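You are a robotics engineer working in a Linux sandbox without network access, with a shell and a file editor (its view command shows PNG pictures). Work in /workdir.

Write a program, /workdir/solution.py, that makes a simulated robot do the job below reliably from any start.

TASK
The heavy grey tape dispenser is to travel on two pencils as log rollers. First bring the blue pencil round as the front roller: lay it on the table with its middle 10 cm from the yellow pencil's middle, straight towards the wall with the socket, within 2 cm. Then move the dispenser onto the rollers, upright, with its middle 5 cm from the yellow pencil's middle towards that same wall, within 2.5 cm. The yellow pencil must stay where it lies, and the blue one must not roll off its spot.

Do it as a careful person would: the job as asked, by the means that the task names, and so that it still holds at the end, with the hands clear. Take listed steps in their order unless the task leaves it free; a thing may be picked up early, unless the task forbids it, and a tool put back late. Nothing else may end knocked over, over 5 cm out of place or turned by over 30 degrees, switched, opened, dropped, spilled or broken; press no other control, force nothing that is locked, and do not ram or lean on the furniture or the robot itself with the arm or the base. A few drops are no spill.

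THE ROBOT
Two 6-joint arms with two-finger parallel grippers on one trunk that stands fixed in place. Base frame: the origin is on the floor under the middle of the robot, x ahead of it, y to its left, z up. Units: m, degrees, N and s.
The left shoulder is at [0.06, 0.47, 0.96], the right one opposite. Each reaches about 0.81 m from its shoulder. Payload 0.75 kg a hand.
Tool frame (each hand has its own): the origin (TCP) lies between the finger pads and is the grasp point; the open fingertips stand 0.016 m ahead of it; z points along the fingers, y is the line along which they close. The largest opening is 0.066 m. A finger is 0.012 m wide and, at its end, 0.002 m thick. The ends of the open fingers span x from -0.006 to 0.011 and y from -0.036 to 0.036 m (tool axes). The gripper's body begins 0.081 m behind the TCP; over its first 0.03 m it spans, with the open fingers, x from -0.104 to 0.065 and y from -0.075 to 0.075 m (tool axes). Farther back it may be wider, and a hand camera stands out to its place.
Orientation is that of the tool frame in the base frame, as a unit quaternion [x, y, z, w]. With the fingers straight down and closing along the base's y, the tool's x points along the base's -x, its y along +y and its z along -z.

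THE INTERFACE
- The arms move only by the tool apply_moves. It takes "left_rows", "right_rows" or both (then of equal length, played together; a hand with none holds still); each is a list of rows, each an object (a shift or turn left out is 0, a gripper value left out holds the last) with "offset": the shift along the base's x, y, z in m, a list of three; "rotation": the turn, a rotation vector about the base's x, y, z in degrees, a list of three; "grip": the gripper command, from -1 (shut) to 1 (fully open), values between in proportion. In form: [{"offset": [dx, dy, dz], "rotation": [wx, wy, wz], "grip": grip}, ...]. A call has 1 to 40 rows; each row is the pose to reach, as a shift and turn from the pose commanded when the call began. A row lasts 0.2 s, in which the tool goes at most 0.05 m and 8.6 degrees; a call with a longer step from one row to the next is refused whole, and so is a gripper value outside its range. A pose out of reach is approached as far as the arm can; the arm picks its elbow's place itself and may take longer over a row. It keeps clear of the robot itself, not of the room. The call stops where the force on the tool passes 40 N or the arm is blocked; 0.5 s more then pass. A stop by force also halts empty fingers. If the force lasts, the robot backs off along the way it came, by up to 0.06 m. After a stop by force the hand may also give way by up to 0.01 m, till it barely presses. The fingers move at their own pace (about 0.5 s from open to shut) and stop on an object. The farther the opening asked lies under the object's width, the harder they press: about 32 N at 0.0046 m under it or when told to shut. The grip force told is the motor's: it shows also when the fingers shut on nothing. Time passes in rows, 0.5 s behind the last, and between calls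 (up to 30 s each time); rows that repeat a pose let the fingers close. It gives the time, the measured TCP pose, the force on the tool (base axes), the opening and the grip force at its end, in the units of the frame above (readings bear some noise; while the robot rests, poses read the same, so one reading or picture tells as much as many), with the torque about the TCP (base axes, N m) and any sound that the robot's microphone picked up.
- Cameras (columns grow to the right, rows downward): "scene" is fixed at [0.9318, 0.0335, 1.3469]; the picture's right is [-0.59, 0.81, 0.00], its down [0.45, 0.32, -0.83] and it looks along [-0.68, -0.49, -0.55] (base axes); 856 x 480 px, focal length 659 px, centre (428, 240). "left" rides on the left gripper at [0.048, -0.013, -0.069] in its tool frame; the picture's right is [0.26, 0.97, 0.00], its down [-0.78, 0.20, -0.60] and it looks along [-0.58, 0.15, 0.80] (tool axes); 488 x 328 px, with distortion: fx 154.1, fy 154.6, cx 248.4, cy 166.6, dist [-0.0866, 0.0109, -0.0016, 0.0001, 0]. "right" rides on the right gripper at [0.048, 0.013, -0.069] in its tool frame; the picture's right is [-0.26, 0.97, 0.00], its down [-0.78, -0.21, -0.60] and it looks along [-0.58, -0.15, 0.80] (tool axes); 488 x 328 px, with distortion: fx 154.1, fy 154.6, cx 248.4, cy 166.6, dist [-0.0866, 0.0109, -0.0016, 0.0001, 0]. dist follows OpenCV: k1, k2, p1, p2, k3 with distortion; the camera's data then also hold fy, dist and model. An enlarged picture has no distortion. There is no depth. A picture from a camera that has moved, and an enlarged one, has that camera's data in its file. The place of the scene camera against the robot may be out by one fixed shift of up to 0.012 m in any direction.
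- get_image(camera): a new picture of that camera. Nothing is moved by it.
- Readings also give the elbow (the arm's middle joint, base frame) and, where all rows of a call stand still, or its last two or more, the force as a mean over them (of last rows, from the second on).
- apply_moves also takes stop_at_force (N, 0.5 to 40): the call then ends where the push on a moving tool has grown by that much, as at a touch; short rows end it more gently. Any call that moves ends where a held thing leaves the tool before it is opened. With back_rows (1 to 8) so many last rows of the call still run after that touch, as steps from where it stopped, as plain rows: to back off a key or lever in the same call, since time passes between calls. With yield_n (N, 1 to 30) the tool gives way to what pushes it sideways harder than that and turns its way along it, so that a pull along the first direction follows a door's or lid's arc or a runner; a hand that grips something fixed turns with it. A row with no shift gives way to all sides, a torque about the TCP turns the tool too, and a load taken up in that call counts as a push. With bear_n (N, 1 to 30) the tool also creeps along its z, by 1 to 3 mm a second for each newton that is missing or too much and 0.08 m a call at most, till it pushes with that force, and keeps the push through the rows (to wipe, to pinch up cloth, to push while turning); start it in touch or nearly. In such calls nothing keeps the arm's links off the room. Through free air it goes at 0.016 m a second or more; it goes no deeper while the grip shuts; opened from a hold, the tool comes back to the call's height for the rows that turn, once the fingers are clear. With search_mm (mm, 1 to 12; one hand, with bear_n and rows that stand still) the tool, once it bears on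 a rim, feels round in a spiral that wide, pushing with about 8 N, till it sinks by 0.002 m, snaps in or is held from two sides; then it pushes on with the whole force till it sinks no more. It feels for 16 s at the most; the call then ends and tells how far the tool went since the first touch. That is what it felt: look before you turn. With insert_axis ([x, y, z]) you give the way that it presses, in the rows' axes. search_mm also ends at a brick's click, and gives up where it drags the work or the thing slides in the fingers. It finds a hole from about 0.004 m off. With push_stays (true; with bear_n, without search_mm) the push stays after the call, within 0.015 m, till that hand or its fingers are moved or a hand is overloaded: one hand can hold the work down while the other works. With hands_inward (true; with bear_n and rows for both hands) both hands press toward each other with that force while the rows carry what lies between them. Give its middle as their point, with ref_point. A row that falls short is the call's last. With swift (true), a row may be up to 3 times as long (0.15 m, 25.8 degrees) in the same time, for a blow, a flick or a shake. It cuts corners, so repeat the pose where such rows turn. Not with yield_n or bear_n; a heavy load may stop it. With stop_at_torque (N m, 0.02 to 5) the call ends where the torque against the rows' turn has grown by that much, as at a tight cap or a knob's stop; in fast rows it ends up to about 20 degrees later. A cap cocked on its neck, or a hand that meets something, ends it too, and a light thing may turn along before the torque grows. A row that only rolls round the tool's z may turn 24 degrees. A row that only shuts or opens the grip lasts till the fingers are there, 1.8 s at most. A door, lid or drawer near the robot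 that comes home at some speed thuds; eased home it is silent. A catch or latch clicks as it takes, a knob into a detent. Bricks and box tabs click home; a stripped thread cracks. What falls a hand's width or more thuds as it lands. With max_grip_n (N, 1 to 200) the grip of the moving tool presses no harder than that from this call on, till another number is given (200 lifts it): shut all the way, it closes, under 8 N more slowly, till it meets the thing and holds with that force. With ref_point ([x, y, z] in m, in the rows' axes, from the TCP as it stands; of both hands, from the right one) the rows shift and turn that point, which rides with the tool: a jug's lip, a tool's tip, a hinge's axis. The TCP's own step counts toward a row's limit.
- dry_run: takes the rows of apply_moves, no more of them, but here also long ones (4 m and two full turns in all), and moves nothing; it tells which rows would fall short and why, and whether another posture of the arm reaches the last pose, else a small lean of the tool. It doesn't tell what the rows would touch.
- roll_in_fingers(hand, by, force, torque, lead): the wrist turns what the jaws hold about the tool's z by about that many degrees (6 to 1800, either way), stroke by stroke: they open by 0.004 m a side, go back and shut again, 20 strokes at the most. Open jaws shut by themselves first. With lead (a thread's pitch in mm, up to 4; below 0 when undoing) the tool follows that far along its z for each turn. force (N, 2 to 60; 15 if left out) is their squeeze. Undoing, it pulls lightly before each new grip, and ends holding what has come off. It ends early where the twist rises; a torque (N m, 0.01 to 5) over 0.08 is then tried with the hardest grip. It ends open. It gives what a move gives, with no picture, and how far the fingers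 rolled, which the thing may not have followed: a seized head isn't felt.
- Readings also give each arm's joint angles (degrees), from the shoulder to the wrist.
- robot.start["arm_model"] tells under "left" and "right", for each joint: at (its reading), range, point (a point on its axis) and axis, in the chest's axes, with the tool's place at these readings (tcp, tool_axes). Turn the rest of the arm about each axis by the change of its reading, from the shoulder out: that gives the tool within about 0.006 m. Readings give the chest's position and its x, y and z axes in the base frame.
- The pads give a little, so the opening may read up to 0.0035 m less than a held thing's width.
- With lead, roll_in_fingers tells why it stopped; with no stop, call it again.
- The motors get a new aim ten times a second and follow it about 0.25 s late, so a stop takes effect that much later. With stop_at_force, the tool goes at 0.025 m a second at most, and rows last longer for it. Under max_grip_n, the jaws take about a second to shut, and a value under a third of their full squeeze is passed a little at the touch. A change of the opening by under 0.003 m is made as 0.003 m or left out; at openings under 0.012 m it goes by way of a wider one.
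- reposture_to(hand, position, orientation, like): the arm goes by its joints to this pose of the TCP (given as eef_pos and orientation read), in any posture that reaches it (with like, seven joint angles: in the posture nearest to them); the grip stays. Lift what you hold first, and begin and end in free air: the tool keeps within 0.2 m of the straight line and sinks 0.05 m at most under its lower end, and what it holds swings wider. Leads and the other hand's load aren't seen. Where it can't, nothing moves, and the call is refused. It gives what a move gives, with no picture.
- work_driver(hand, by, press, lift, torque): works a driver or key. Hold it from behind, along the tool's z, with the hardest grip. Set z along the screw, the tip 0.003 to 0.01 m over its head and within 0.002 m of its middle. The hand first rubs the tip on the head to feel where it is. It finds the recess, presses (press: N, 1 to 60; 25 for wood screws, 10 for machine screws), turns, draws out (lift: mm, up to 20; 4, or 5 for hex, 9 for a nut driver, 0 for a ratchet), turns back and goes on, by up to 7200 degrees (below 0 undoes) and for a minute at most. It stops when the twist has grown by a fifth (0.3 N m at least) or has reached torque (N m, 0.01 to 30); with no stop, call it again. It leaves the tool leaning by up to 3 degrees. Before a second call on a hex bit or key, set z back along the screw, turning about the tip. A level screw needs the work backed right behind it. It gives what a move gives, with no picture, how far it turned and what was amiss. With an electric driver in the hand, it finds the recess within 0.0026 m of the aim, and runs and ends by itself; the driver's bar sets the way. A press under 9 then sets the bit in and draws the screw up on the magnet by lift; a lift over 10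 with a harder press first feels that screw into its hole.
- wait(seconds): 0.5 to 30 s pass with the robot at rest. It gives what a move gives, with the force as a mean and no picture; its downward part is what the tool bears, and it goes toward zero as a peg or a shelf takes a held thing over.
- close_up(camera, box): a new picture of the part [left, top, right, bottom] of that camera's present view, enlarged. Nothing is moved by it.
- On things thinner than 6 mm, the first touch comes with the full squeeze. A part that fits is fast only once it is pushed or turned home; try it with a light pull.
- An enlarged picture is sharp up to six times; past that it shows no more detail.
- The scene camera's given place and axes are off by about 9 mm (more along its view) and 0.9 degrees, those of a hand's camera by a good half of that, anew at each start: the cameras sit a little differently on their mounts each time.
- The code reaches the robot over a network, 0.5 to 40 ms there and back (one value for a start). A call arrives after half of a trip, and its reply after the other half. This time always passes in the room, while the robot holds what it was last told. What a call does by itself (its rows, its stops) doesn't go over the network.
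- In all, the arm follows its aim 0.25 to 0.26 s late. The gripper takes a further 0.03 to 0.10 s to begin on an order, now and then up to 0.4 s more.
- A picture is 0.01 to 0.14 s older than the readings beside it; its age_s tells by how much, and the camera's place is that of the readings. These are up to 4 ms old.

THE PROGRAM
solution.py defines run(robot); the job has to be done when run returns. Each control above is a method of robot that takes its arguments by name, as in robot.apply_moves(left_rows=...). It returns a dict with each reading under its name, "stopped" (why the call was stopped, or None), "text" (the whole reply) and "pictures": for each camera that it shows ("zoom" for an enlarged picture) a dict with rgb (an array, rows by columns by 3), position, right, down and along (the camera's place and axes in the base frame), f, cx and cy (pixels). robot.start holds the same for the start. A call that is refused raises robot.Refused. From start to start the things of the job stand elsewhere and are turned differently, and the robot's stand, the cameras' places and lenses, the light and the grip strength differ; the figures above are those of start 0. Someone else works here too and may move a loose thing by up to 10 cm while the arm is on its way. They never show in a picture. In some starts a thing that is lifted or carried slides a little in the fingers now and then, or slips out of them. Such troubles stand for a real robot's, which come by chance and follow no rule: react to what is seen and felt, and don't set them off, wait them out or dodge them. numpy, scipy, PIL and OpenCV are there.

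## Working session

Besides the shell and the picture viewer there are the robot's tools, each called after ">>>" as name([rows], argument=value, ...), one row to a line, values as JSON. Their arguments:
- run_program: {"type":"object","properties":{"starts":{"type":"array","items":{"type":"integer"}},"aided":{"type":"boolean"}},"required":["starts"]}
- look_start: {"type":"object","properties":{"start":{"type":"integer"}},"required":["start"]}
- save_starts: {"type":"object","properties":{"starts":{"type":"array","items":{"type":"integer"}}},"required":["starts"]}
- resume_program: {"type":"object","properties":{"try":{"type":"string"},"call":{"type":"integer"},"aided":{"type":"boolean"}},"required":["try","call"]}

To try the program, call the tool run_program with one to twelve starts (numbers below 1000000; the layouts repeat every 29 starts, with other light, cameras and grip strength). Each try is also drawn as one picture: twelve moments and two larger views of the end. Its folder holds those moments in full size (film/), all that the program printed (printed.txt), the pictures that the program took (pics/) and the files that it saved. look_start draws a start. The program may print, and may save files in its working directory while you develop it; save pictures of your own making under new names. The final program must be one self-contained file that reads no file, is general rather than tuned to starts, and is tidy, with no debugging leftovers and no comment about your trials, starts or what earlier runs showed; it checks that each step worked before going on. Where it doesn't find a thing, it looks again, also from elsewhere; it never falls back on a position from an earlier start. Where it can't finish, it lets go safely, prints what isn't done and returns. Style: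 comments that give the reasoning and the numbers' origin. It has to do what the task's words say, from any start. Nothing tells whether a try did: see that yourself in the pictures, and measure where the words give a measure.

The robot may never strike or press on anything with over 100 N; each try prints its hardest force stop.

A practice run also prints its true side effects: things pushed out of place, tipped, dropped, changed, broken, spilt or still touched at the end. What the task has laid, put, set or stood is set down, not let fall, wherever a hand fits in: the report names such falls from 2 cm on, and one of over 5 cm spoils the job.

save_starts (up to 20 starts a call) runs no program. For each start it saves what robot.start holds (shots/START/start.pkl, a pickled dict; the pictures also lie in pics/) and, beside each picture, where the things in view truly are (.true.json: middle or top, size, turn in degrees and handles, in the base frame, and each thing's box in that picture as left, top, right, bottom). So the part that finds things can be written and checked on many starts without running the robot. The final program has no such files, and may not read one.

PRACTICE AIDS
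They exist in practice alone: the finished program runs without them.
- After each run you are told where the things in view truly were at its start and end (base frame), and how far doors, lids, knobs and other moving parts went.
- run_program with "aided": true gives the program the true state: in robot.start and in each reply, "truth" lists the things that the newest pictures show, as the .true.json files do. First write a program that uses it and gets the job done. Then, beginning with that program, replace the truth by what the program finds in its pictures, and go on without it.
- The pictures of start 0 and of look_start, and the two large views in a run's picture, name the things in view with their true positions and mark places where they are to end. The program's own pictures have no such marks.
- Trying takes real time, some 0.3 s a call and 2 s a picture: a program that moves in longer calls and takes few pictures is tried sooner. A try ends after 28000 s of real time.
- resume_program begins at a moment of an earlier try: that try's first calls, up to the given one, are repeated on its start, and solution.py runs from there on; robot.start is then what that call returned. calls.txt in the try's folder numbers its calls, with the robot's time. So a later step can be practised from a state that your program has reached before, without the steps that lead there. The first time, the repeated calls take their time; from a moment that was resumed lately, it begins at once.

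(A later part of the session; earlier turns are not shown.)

>>> run_program(starts=[1044,1073,1102,1131,2003,2005,2008,2011,2014,2017,2020,2026])

```text
start 1044: the program ran to its end; ended at 184 s after 183 calls; force stops 0; side effects: none; picture: runs/025_start1044/film.png
truly, at the start (base frame, m): pencil middle [0.42, -0.776, 0.764], turned -135.0 degrees; table front strip top [0.392, -0.704, 0.76], turned -135.0 degrees; tape dispenser middle [0.689, -0.421, 0.796], turned -45.0 degrees; pencil middle [0.507, -0.575, 0.764], turned -135.0 degrees
truly, at the end (base frame, m): pencil middle [0.575, -0.642, 0.764], turned -136.0 degrees; table front strip top [0.392, -0.704, 0.76], turned -135.0 degrees; tape dispenser middle [0.545, -0.613, 0.803], turned -44.0 degrees; pencil middle [0.508, -0.576, 0.764], turned -135.0 degrees
Done.

start 1073: the program ran to its end; ended at 267 s after 249 calls; force stops 0; side effects: none; picture: runs/025_start1073/film.png
truly, at the start (base frame, m): pencil middle [0.42, -0.776, 0.764], turned -135.0 degrees; table front strip top [0.392, -0.704, 0.76], turned -135.0 degrees; tape dispenser middle [0.689, -0.421, 0.796], turned -45.0 degrees; pencil middle [0.507, -0.575, 0.764], turned -135.0 degrees
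truly, at the end (base frame, m): pencil middle [0.577, -0.643, 0.764], turned -134.0 degrees; table front strip top [0.392, -0.704, 0.76], turned -135.0 degrees; tape dispenser middle [0.546, -0.613, 0.803], turned -43.0 degrees; pencil middle [0.508, -0.576, 0.764], turned -135.0 degrees
Setback: the dispenser has been moved
Done.

start 1102: the program ran to its end; ended at 248 s after 237 calls; force stops 0; side effects: none; picture: runs/025_start1102/film.png
truly, at the start (base frame, m): pencil middle [0.42, -0.776, 0.764], turned -135.0 degrees; table front strip top [0.392, -0.704, 0.76], turned -135.0 degrees; tape dispenser middle [0.689, -0.421, 0.796], turned -45.0 degrees; pencil middle [0.507, -0.575, 0.764], turned -135.0 degrees
truly, at the end (base frame, m): pencil middle [0.578, -0.643, 0.764], turned -135.0 degrees; table front strip top [0.392, -0.704, 0.76], turned -135.0 degrees; tape dispenser middle [0.545, -0.611, 0.803], turned -43.0 degrees; pencil middle [0.508, -0.576, 0.764], turned -135.0 degrees
Setback: the dispenser has been moved
Done.

start 1131: the program ran to its end; ended at 271 s after 248 calls; force stops 0; side effects: none; picture: runs/025_start1131/film.png
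truly, at the start (base frame, m): pencil middle [0.42, -0.776, 0.764], turned -135.0 degrees; table front strip top [0.392, -0.704, 0.76], turned -135.0 degrees; tape dispenser middle [0.689, -0.421, 0.796], turned -45.0 degrees; pencil middle [0.507, -0.575, 0.764], turned -135.0 degrees
truly, at the end (base frame, m): pencil middle [0.578, -0.648, 0.764], turned -135.0 degrees; table front strip top [0.392, -0.704, 0.76], turned -135.0 degrees; tape dispenser middle [0.543, -0.613, 0.803], turned -44.0 degrees; pencil middle [0.508, -0.576, 0.764], turned -135.0 degrees
Setback: the dispenser has been moved
Done.

start 2003: the program ran to its end; ended at 160 s after 153 calls; force stops 0; side effects: none; picture: runs/025_start2003/film.png
truly, at the start (base frame, m): pencil middle [0.399, -0.14, 0.764], turned -90.0 degrees; table front strip top [0.325, -0.17, 0.76], turned -90.0 degrees; tape dispenser middle [0.381, 0.13, 0.796], turned 0.0 degrees; pencil middle [0.322, -0.006, 0.764], turned -90.0 degrees; water brush middle [0.514, -0.119, 0.772], turned 147.0 degrees; brush head middle [0.57, -0.078, 0.772], turned 151.0 degrees; pen cap middle [0.546, 0.0, 0.771], turned -103.0 degrees; blank white card middle [0.517, -0.366, 0.765], its own corners [[0.475, -0.422, 0.765], [0.557, -0.423, 0.765], [0.559, -0.31, 0.765], [0.477, -0.309, 0.765]], 100% lying open; pen cap middle [0.556, 0.011, 0.771], turned 74.0 degrees; flamingo card middle [0.619, -0.098, 0.765], its own corners [[0.557, -0.065, 0.765], [0.568, -0.147, 0.765], [0.68, -0.131, 0.765], [0.669, -0.05, 0.765]], 100% lying open; pen cap middle [0.56, 0.025, 0.771], turned -95.0 degrees; pen cap middle [0.536, 0.046, 0.771], turned -105.0 degrees; melon brush pen middle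 [0.599, -0.014, 0.77], turned -103.0 degrees; glass craft mat middle [0.65, -0.171, 0.762], turned -90.0 degrees; blue card middle [0.535, 0.185, 0.76], its own corners [[0.476, 0.222, 0.76], [0.481, 0.14, 0.76], [0.594, 0.148, 0.76], [0.589, 0.23, 0.76]], 100% lying open; pen cap middle [0.553, 0.054, 0.771], turned 72.0 degrees
truly, at the end (base frame, m): pencil middle [0.421, -0.004, 0.764], turned -90.0 degrees; table front strip top [0.325, -0.17, 0.76], turned -90.0 degrees; tape dispenser middle [0.372, -0.009, 0.803], turned 0.0 degrees; pencil middle [0.323, -0.007, 0.764], turned -90.0 degrees; tumbler middle [0.54, 0.47, 0.806], turned -90.0 degrees; sponge middle [0.53, -0.525, 0.776]; gift box lid middle [0.535, 0.33, 0.788], turned -94.0 degrees; blank white card middle [0.517, -0.366, 0.765], its own corners [[0.475, -0.422, 0.765], [0.557, -0.423, 0.765], [0.559, -0.31, 0.765], [0.477, -0.309, 0.765]], 100% lying open; gift box middle [0.535, 0.33, 0.776], turned -94.0 degrees; measuring jug middle [0.67, 0.58, 0.832], turned 10.0 degrees
Done.

start 2005: the program ran to its end; ended at 151 s after 172 calls; force stops 0; side effects: none; picture: runs/025_start2005/film.png
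truly, at the start (base frame, m): pencil middle [0.457, -0.106, 0.764], turned -90.0 degrees; table front strip top [0.375, -0.17, 0.76], turned -90.0 degrees; tape dispenser middle [0.42, 0.194, 0.796], turned 0.0 degrees; pencil middle [0.366, -0.03, 0.764], turned -90.0 degrees; water brush middle [0.564, -0.119, 0.772], turned 147.0 degrees; blank white card middle [0.567, -0.366, 0.765], its own corners [[0.525, -0.422, 0.765], [0.607, -0.423, 0.765], [0.609, -0.31, 0.765], [0.527, -0.309, 0.765]], 100% lying open; blue card middle [0.585, 0.185, 0.76], its own corners [[0.526, 0.222, 0.76], [0.531, 0.14, 0.76], [0.644, 0.148, 0.76], [0.639, 0.23, 0.76]], 100% lying open; brush head middle [0.62, -0.078, 0.772], turned 151.0 degrees; gift box lid middle [0.585, 0.33, 0.788], turned -94.0 degrees; gift box middle [0.585, 0.33, 0.776], turned -94.0 degrees; terry cloth middle [0.694, -0.268, 0.772], its own corners [[0.706, -0.173, 0.768], [0.679, -0.319, 0.768], [0.681, -0.402, 0.772], [0.654, -0.191, 0.781]], 52% lying open; pen cap middle [0.596, 0.0, 0.771], turned -103.0 degrees; flamingo card middle [0.669, -0.098, 0.765], its own corners [[0.607, -0.065, 0.765], [0.618, -0.146, 0.765], [0.73, -0.131, 0.765], [0.719, -0.05, 0.765]], 100% lying open; glass craft mat middle [0.7, -0.171, 0.762], turned -90.0 degrees; harbour brush pen middle [0.638, 0.03, 0.77], turned -105.0 degrees; lagoon brush pen middle [0.656, 0.038, 0.77], turned 72.0 degrees
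truly, at the end (base frame, m): pencil middle [0.464, -0.031, 0.764], turned -90.0 degrees; table front strip top [0.375, -0.17, 0.76], turned -90.0 degrees; tape dispenser middle [0.419, -0.033, 0.803], turned -1.0 degrees; pencil middle [0.367, -0.031, 0.764], turned -90.0 degrees; tumbler middle [0.59, 0.47, 0.806], turned -90.0 degrees; sponge middle [0.58, -0.525, 0.776]; blank white card middle [0.567, -0.366, 0.765], its own corners [[0.525, -0.422, 0.765], [0.607, -0.423, 0.765], [0.609, -0.31, 0.765], [0.527, -0.309, 0.765]], 100% lying open
Done.

start 2008: the program ran to its end; ended at 186 s after 212 calls; force stops 0; side effects: none; picture: runs/025_start2008/film.png
truly, at the start (base frame, m): pencil middle [0.423, -0.169, 0.764], turned -90.0 degrees; table front strip top [0.325, -0.12, 0.76], turned -90.0 degrees; tape dispenser middle [0.385, 0.242, 0.796], turned 0.0 degrees; pencil middle [0.33, 0.03, 0.764], turned -90.0 degrees; pen cap middle [0.536, 0.096, 0.771], turned -105.0 degrees; blue card middle [0.535, 0.235, 0.76], its own corners [[0.476, 0.272, 0.76], [0.481, 0.19, 0.76], [0.594, 0.198, 0.76], [0.589, 0.28, 0.76]], 100% lying open; pen cap middle [0.553, 0.104, 0.771], turned 72.0 degrees; pen cap middle [0.56, 0.075, 0.771], turned -95.0 degrees; pen cap middle [0.546, 0.05, 0.771], turned -103.0 degrees; pen cap middle [0.556, 0.061, 0.771], turned 74.0 degrees; water brush middle [0.514, -0.069, 0.772], turned 147.0 degrees; harbour brush pen middle [0.588, 0.08, 0.77], turned -105.0 degrees; gift box lid middle [0.535, 0.38, 0.788], turned -94.0 degrees; lagoon brush pen middle [0.606, 0.088, 0.77], turned 72.0 degrees; gift box middle [0.535, 0.38, 0.776], turned -94.0 degrees; brush head middle [0.57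, -0.028, 0.772], turned 151.0 degrees
truly, at the end (base frame, m): pencil middle [0.426, 0.032, 0.764], turned -90.0 degrees; table front strip top [0.325, -0.12, 0.76], turned -90.0 degrees; tape dispenser middle [0.381, 0.027, 0.803], turned 0.0 degrees; pencil middle [0.331, 0.03, 0.764], turned -90.0 degrees; gift box lid middle [0.535, 0.38, 0.788], turned -94.0 degrees; sponge middle [0.53, -0.475, 0.776]; gift box middle [0.535, 0.38, 0.776], turned -94.0 degrees; blank white card middle [0.517, -0.316, 0.765], its own corners [[0.475, -0.372, 0.765], [0.557, -0.373, 0.765], [0.559, -0.26, 0.765], [0.477, -0.259, 0.765]], 100% lying open; blue card middle [0.535, 0.235, 0.76], its own corners [[0.476, 0.272, 0.76], [0.481, 0.19, 0.76], [0.594, 0.198, 0.76], [0.589, 0.28, 0.76]], 100% lying open
Setback: the dispenser has been moved
Done.

start 2011: the program ran to its end; ended at 160 s after 182 calls; force stops 0; side effects: none; picture: runs/025_start2011/film.png
truly, at the start (base frame, m): pencil middle [0.453, -0.214, 0.764], turned -90.0 degrees; table front strip top [0.375, -0.22, 0.76], turned -90.0 degrees; tape dispenser middle [0.327, 0.157, 0.796], turned 0.0 degrees; pencil middle [0.375, -0.05, 0.764], turned -90.0 degrees; water brush middle [0.564, -0.169, 0.772], turned 147.0 degrees; brush head middle [0.62, -0.128, 0.772], turned 151.0 degrees; pen cap middle [0.596, -0.05, 0.771], turned -103.0 degrees; blank white card middle [0.567, -0.416, 0.765], its own corners [[0.525, -0.472, 0.765], [0.607, -0.473, 0.765], [0.609, -0.36, 0.765], [0.527, -0.359, 0.765]], 100% lying open; pen cap middle [0.606, -0.039, 0.771], turned 74.0 degrees; pen cap middle [0.586, -0.004, 0.771], turned -105.0 degrees; pen cap middle [0.61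, -0.025, 0.771], turned -95.0 degrees; blue card middle [0.585, 0.135, 0.76], its own corners [[0.526, 0.172, 0.76], [0.531, 0.09, 0.76], [0.644, 0.098, 0.76], [0.639, 0.18, 0.76]], 100% lying open; flamingo card middle [0.669, -0.148, 0.765], its own corners [[0.607, -0.115, 0.765], [0.618, -0.197, 0.765], [0.73, -0.181, 0.765], [0.719, -0.1, 0.765]], 100% lying open; gift box lid middle [0.585, 0.28, 0.788], turned -94.0 degrees; pen cap middle [0.603, 0.004, 0.771], turned 72.0 degrees; melon brush pen middle [0.649, -0.064, 0.77], turned -103.0 degrees
truly, at the end (base frame, m): pencil middle [0.476, -0.05, 0.764], turned -90.0 degrees; table front strip top [0.375, -0.22, 0.76], turned -90.0 degrees; tape dispenser middle [0.431, -0.048, 0.803], turned -2.0 degrees; pencil middle [0.378, -0.051, 0.764], turned -90.0 degrees; tumbler middle [0.59, 0.42, 0.806], turned -90.0 degrees; blank white card middle [0.567, -0.416, 0.765], its own corners [[0.525, -0.472, 0.765], [0.607, -0.473, 0.765], [0.609, -0.36, 0.765], [0.527, -0.359, 0.765]], 100% lying open; sponge middle [0.58, -0.575, 0.776]
Done.

start 2014: the program ran to its end; ended at 169 s after 202 calls; force stops 0; side effects: none; picture: runs/025_start2014/film.png
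truly, at the start (base frame, m): pencil middle [0.401, -0.14, 0.764], turned -90.0 degrees; table front strip top [0.325, -0.12, 0.76], turned -90.0 degrees; tape dispenser middle [0.376, 0.157, 0.796], turned 0.0 degrees; pencil middle [0.33, 0.03, 0.764], turned -90.0 degrees; pen cap middle [0.536, 0.096, 0.771], turned -105.0 degrees; pen cap middle [0.553, 0.104, 0.771], turned 72.0 degrees; blue card middle [0.535, 0.235, 0.76], its own corners [[0.476, 0.272, 0.76], [0.481, 0.19, 0.76], [0.594, 0.198, 0.76], [0.589, 0.28, 0.76]], 100% lying open; pen cap middle [0.546, 0.05, 0.771], turned -103.0 degrees; pen cap middle [0.56, 0.075, 0.771], turned -95.0 degrees; pen cap middle [0.556, 0.061, 0.771], turned 74.0 degrees; harbour brush pen middle [0.588, 0.08, 0.77], turned -105.0 degrees; lagoon brush pen middle [0.606, 0.088, 0.77], turned 72.0 degrees; melon brush pen middle [0.599, 0.036, 0.77], turned -103.0 degrees; foxglove brush pen middle [0.613, 0.06, 0.77], turned -95.0 degrees; rosehip brush pen middle [0.609, 0.048, 0.77], turned 74.0 degrees; brush head middle [0.57, -0.028, 0.772], turned 151.0 degrees
truly, at the end (base frame, m): pencil middle [0.428, 0.028, 0.764], turned -91.0 degrees; table front strip top [0.325, -0.12, 0.76], turned -90.0 degrees; tape dispenser middle [0.385, 0.029, 0.803], turned 0.0 degrees; pencil middle [0.331, 0.03, 0.764], turned -90.0 degrees; tumbler middle [0.54, 0.52, 0.806], turned -90.0 degrees; gift box lid middle [0.535, 0.38, 0.788], turned -94.0 degrees; sponge middle [0.53, -0.475, 0.776]; gift box middle [0.535, 0.38, 0.776], turned -94.0 degrees; blank white card middle [0.517, -0.316, 0.765], its own corners [[0.475, -0.372, 0.765], [0.557, -0.373, 0.765], [0.559, -0.26, 0.765], [0.477, -0.259, 0.765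]], 100% lying open; blue card middle [0.535, 0.235, 0.76], its own corners [[0.476, 0.272, 0.76], [0.481, 0.19, 0.76], [0.594, 0.198, 0.76], [0.589, 0.28, 0.76]], 100% lying open
Setback: the dispenser has been moved
Done.

start 2017: the program ran to its end; ended at 139 s after 148 calls; force stops 0; side effects: none; picture: runs/025_start2017/film.png
truly, at the start (base frame, m): pencil middle [0.423, -0.175, 0.764], turned -90.0 degrees; table front strip top [0.325, -0.17, 0.76], turned -90.0 degrees; tape dispenser middle [0.381, 0.11, 0.796], turned 0.0 degrees; pencil middle [0.33, -0.02, 0.764], turned -90.0 degrees; water brush middle [0.514, -0.119, 0.772], turned 147.0 degrees; blank white card middle [0.517, -0.366, 0.765], its own corners [[0.475, -0.422, 0.765], [0.557, -0.423, 0.765], [0.559, -0.31, 0.765], [0.477, -0.309, 0.765]], 100% lying open; pen cap middle [0.546, 0.0, 0.771], turned -103.0 degrees; flamingo card middle [0.619, -0.098, 0.765], its own corners [[0.557, -0.065, 0.765], [0.568, -0.147, 0.765], [0.68, -0.131, 0.765], [0.669, -0.05, 0.765]], 100% lying open; pen cap middle [0.556, 0.011, 0.771], turned 74.0 degrees; pen cap middle [0.56, 0.025, 0.771], turned -95.0 degrees; pen cap middle [0.536, 0.046, 0.771], turned -105.0 degrees; glass craft mat middle [0.65, -0.171, 0.762], turned -90.0 degrees; terry cloth middle [0.644, -0.268, 0.772], its own corners [[0.656, -0.173, 0.768], [0.629, -0.319, 0.768], [0.631, -0.402, 0.772], [0.604, -0.191, 0.781]], 52% lying open; melon brush pen middle [0.599, -0.014, 0.77], turned -103.0 degrees; pen cap middle [0.553, 0.054, 0.771], turned 72.0 degrees; rosehip brush pen middle [0.609, -0.003, 0.77], turned 74.0 degrees
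truly, at the end (base frame, m): pencil middle [0.434, -0.027, 0.764], turned -90.0 degrees; table front strip top [0.325, -0.17, 0.76], turned -90.0 degrees; tape dispenser middle [0.381, -0.019, 0.803], turned -1.0 degrees; pencil middle [0.331, -0.021, 0.764], turned -90.0 degrees; tumbler middle [0.54, 0.47, 0.806], turned -90.0 degrees; sponge middle [0.53, -0.525, 0.776]; blank white card middle [0.517, -0.366, 0.765], its own corners [[0.475, -0.422, 0.765], [0.557, -0.423, 0.765], [0.559, -0.31, 0.765], [0.477, -0.309, 0.765]], 100% lying open; gift box lid middle [0.535, 0.33, 0.788], turned -94.0 degrees; gift box middle [0.535, 0.33, 0.776], turned -94.0 degrees
Done.

start 2020: the program ran to its end; ended at 240 s after 228 calls; force stops 0; side effects: none; picture: runs/025_start2020/film.png
truly, at the start (base frame, m): pencil middle [0.412, -0.161, 0.764], turned -90.0 degrees; table front strip top [0.325, -0.17, 0.76], turned -90.0 degrees; tape dispenser middle [0.308, 0.181, 0.796], turned 0.0 degrees; pencil middle [0.313, -0.03, 0.764], turned -90.0 degrees; water brush middle [0.514, -0.119, 0.772], turned 147.0 degrees; blue card middle [0.535, 0.185, 0.76], its own corners [[0.476, 0.222, 0.76], [0.481, 0.14, 0.76], [0.594, 0.148, 0.76], [0.589, 0.23, 0.76]], 100% lying open; pen cap middle [0.536, 0.046, 0.771], turned -105.0 degrees; brush head middle [0.57, -0.078, 0.772], turned 151.0 degrees; pen cap middle [0.553, 0.054, 0.771], turned 72.0 degrees; gift box lid middle [0.535, 0.33, 0.788], turned -94.0 degrees; pen cap middle [0.56, 0.025, 0.771], turned -95.0 degrees; pen cap middle [0.556, 0.011, 0.771], turned 74.0 degrees; pen cap middle [0.546, 0.0, 0.771], turned -103.0 degrees; gift box middle [0.535, 0.33,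 0.776], turned -94.0 degrees; blank white card middle [0.517, -0.366, 0.765], its own corners [[0.475, -0.422, 0.765], [0.557, -0.423, 0.765], [0.559, -0.31, 0.765], [0.477, -0.309, 0.765]], 100% lying open; flamingo card middle [0.619, -0.098, 0.765], its own corners [[0.557, -0.065, 0.765], [0.568, -0.147, 0.765], [0.68, -0.131, 0.765], [0.669, -0.05, 0.765]], 100% lying open
truly, at the end (base frame, m): pencil middle [0.416, -0.035, 0.764], turned -90.0 degrees; table front strip top [0.325, -0.17, 0.76], turned -90.0 degrees; tape dispenser middle [0.365, -0.03, 0.803], turned 0.0 degrees; pencil middle [0.314, -0.03, 0.764], turned -90.0 degrees; tumbler middle [0.54, 0.47, 0.806], turned -90.0 degrees; sponge middle [0.53, -0.525, 0.776]; gift box lid middle [0.535, 0.33, 0.788], turned -94.0 degrees; blank white card middle [0.517, -0.366, 0.765], its own corners [[0.475, -0.422, 0.765], [0.557, -0.423, 0.765], [0.559, -0.31, 0.765], [0.477, -0.309, 0.765]], 100% lying open; gift box middle [0.535, 0.33, 0.776], turned -94.0 degrees; measuring jug middle [0.67, 0.58, 0.832], turned 10.0 degrees
Setback: the dispenser has been moved
Done.

start 2026: the program ran to its end; ended at 187 s after 206 calls; force stops 0; side effects: none; picture: runs/025_start2026/film.png
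truly, at the start (base frame, m): pencil middle [0.421, -0.225, 0.764], turned -90.0 degrees; table front strip top [0.325, -0.22, 0.76], turned -90.0 degrees; tape dispenser middle [0.327, 0.14, 0.796], turned 0.0 degrees; pencil middle [0.326, -0.075, 0.764], turned -90.0 degrees; blue card middle [0.535, 0.135, 0.76], its own corners [[0.476, 0.172, 0.76], [0.481, 0.09, 0.76], [0.594, 0.098, 0.76], [0.589, 0.18, 0.76]], 100% lying open; pen cap middle [0.536, -0.004, 0.771], turned -105.0 degrees; pen cap middle [0.553, 0.004, 0.771], turned 72.0 degrees; gift box lid middle [0.535, 0.28, 0.788], turned -94.0 degrees; pen cap middle [0.56, -0.025, 0.771], turned -95.0 degrees; pen cap middle [0.546, -0.05, 0.771], turned -103.0 degrees; pen cap middle [0.556, -0.039, 0.771], turned 74.0 degrees; water brush middle [0.514, -0.169, 0.772], turned 147.0 degrees; gift box middle [0.535, 0.28, 0.776], turned -94.0 degrees; harbour brush pen middle [0.588, -0.02, 0.77], turned -105.0 degrees; lagoon brush pen middle [0.606, -0.012, 0.77], turned 72.0 degrees; brush head middle [0.57, -0.128, 0.772], turned 151.0 degrees
truly, at the end (base frame, m): pencil middle [0.424, -0.076, 0.764], turned -90.0 degrees; table front strip top [0.325, -0.22, 0.76], turned -90.0 degrees; tape dispenser middle [0.379, -0.075, 0.803], turned -3.0 degrees; pencil middle [0.327, -0.075, 0.764], turned -90.0 degrees; blank white card middle [0.517, -0.416, 0.765], its own corners [[0.475, -0.472, 0.765], [0.557, -0.473, 0.765], [0.559, -0.36, 0.765], [0.477, -0.359, 0.765]], 100% lying open; sponge middle [0.53, -0.575, 0.776]; measuring jug middle [0.67, 0.53, 0.832], turned 10.0 degrees
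Setback: the dispenser has been moved
Done.
```

```bash
cd /workdir && cp solution.py final_v2.py && rm -rf src_v2 && cp -r src src_v2 && python3 - <<'E'
import numpy as np
s=np.sqrt(.5)
R={1044:((.507,-.575),(.575,-.642),(.545,-.613),(.508,-.576)),
1073:((.507,-.575),(.577,-.643),(.546,-.613),(.508,-.576)),
1102:((.507,-.575),(.578,-.643),(.545,-.611),(.508,-.576)),
1131:((.507,-.575),(.578,-.648),(.543,-.613),(.508,-.576)),
2003:((.322,-.006),(.421,-.004),(.372,-.009),(.323,-.007)),
2005:((.366,-.03),(.464,-.031),(.419,-.033),(.367,-.031)),
2008:((.33,.03),(.426,.032),(.381,.027),(.331,.03)),
2011:((.375,-.05),(.476,-.05),(.431,-.048),(.378,-.051)),
2014:((.33,.03),(.428,.028),(.385,.029),(.331,.03)),
2017:((.33,-.02),(.434,-.027),(.381,-.019),(.331,-.021)),
2020:((.313,-.03),(.416,-.035),(.365,-.03),(.314,-.03)),
2026:((.326,-.075),(.424,-.076),(.379,-.075),(.327,-.075))}
for k,(y0,b,d,y) in R.items():
    y0,b,d,y=map(np.array,(y0,b,d,y));w=np.array([s,-s]) if k%29==0 else np.array([1,0])
    print(k,'blue %.1f  disp %.1f  yellow %.1f mm'%tuple(1e3*np.linalg.norm(v) for v in (b-y0-.1*w,d-y0-.05*w,y-y0)))
E
ls runs/025_start2020 runs/025_start2020/film; cat runs/025_start2020/printed.txt; head -5 runs/025_start2020/calls.txt; grep -il "thud\|slip\|left the" runs/025_start*/calls.txt
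```

```text
1044 blue 4.6  disp 3.7  yellow 1.4 mm
1073 blue 2.8  disp 4.5  yellow 1.4 mm
1102 blue 2.7  disp 2.7  yellow 1.4 mm
1131 blue 2.3  disp 2.7  yellow 1.4 mm
2003 blue 2.2  disp 3.0  yellow 1.4 mm
2005 blue 2.2  disp 4.2  yellow 1.4 mm
2008 blue 4.5  disp 3.2  yellow 1.0 mm
2011 blue 1.0  disp 6.3  yellow 3.2 mm
2014 blue 2.8  disp 5.1  yellow 1.0 mm
2017 blue 8.1  disp 1.4  yellow 1.4 mm
2020 blue 5.8  disp 2.0  yellow 1.0 mm
2026 blue 2.2  disp 3.0  yellow 1.0 mm
runs/025_start2020:
calls.txt
film
film.png
pics
printed.txt
solution.py

runs/025_start2020/film:
00_0s.png
01_13s.png
02_32s.png
03_51s.png
04_70s.png
05_87s.png
06_105s.png
07_124s.png
08_148s.png
09_177s.png
10_208s.png
11_240s.png
Setback: the dispenser has been moved
Done.
1 3.6 s apply_moves
2 7.2 s apply_moves
3 7.2 s get_image
4 8.4 s close_up
5 13.1 s close_up
```

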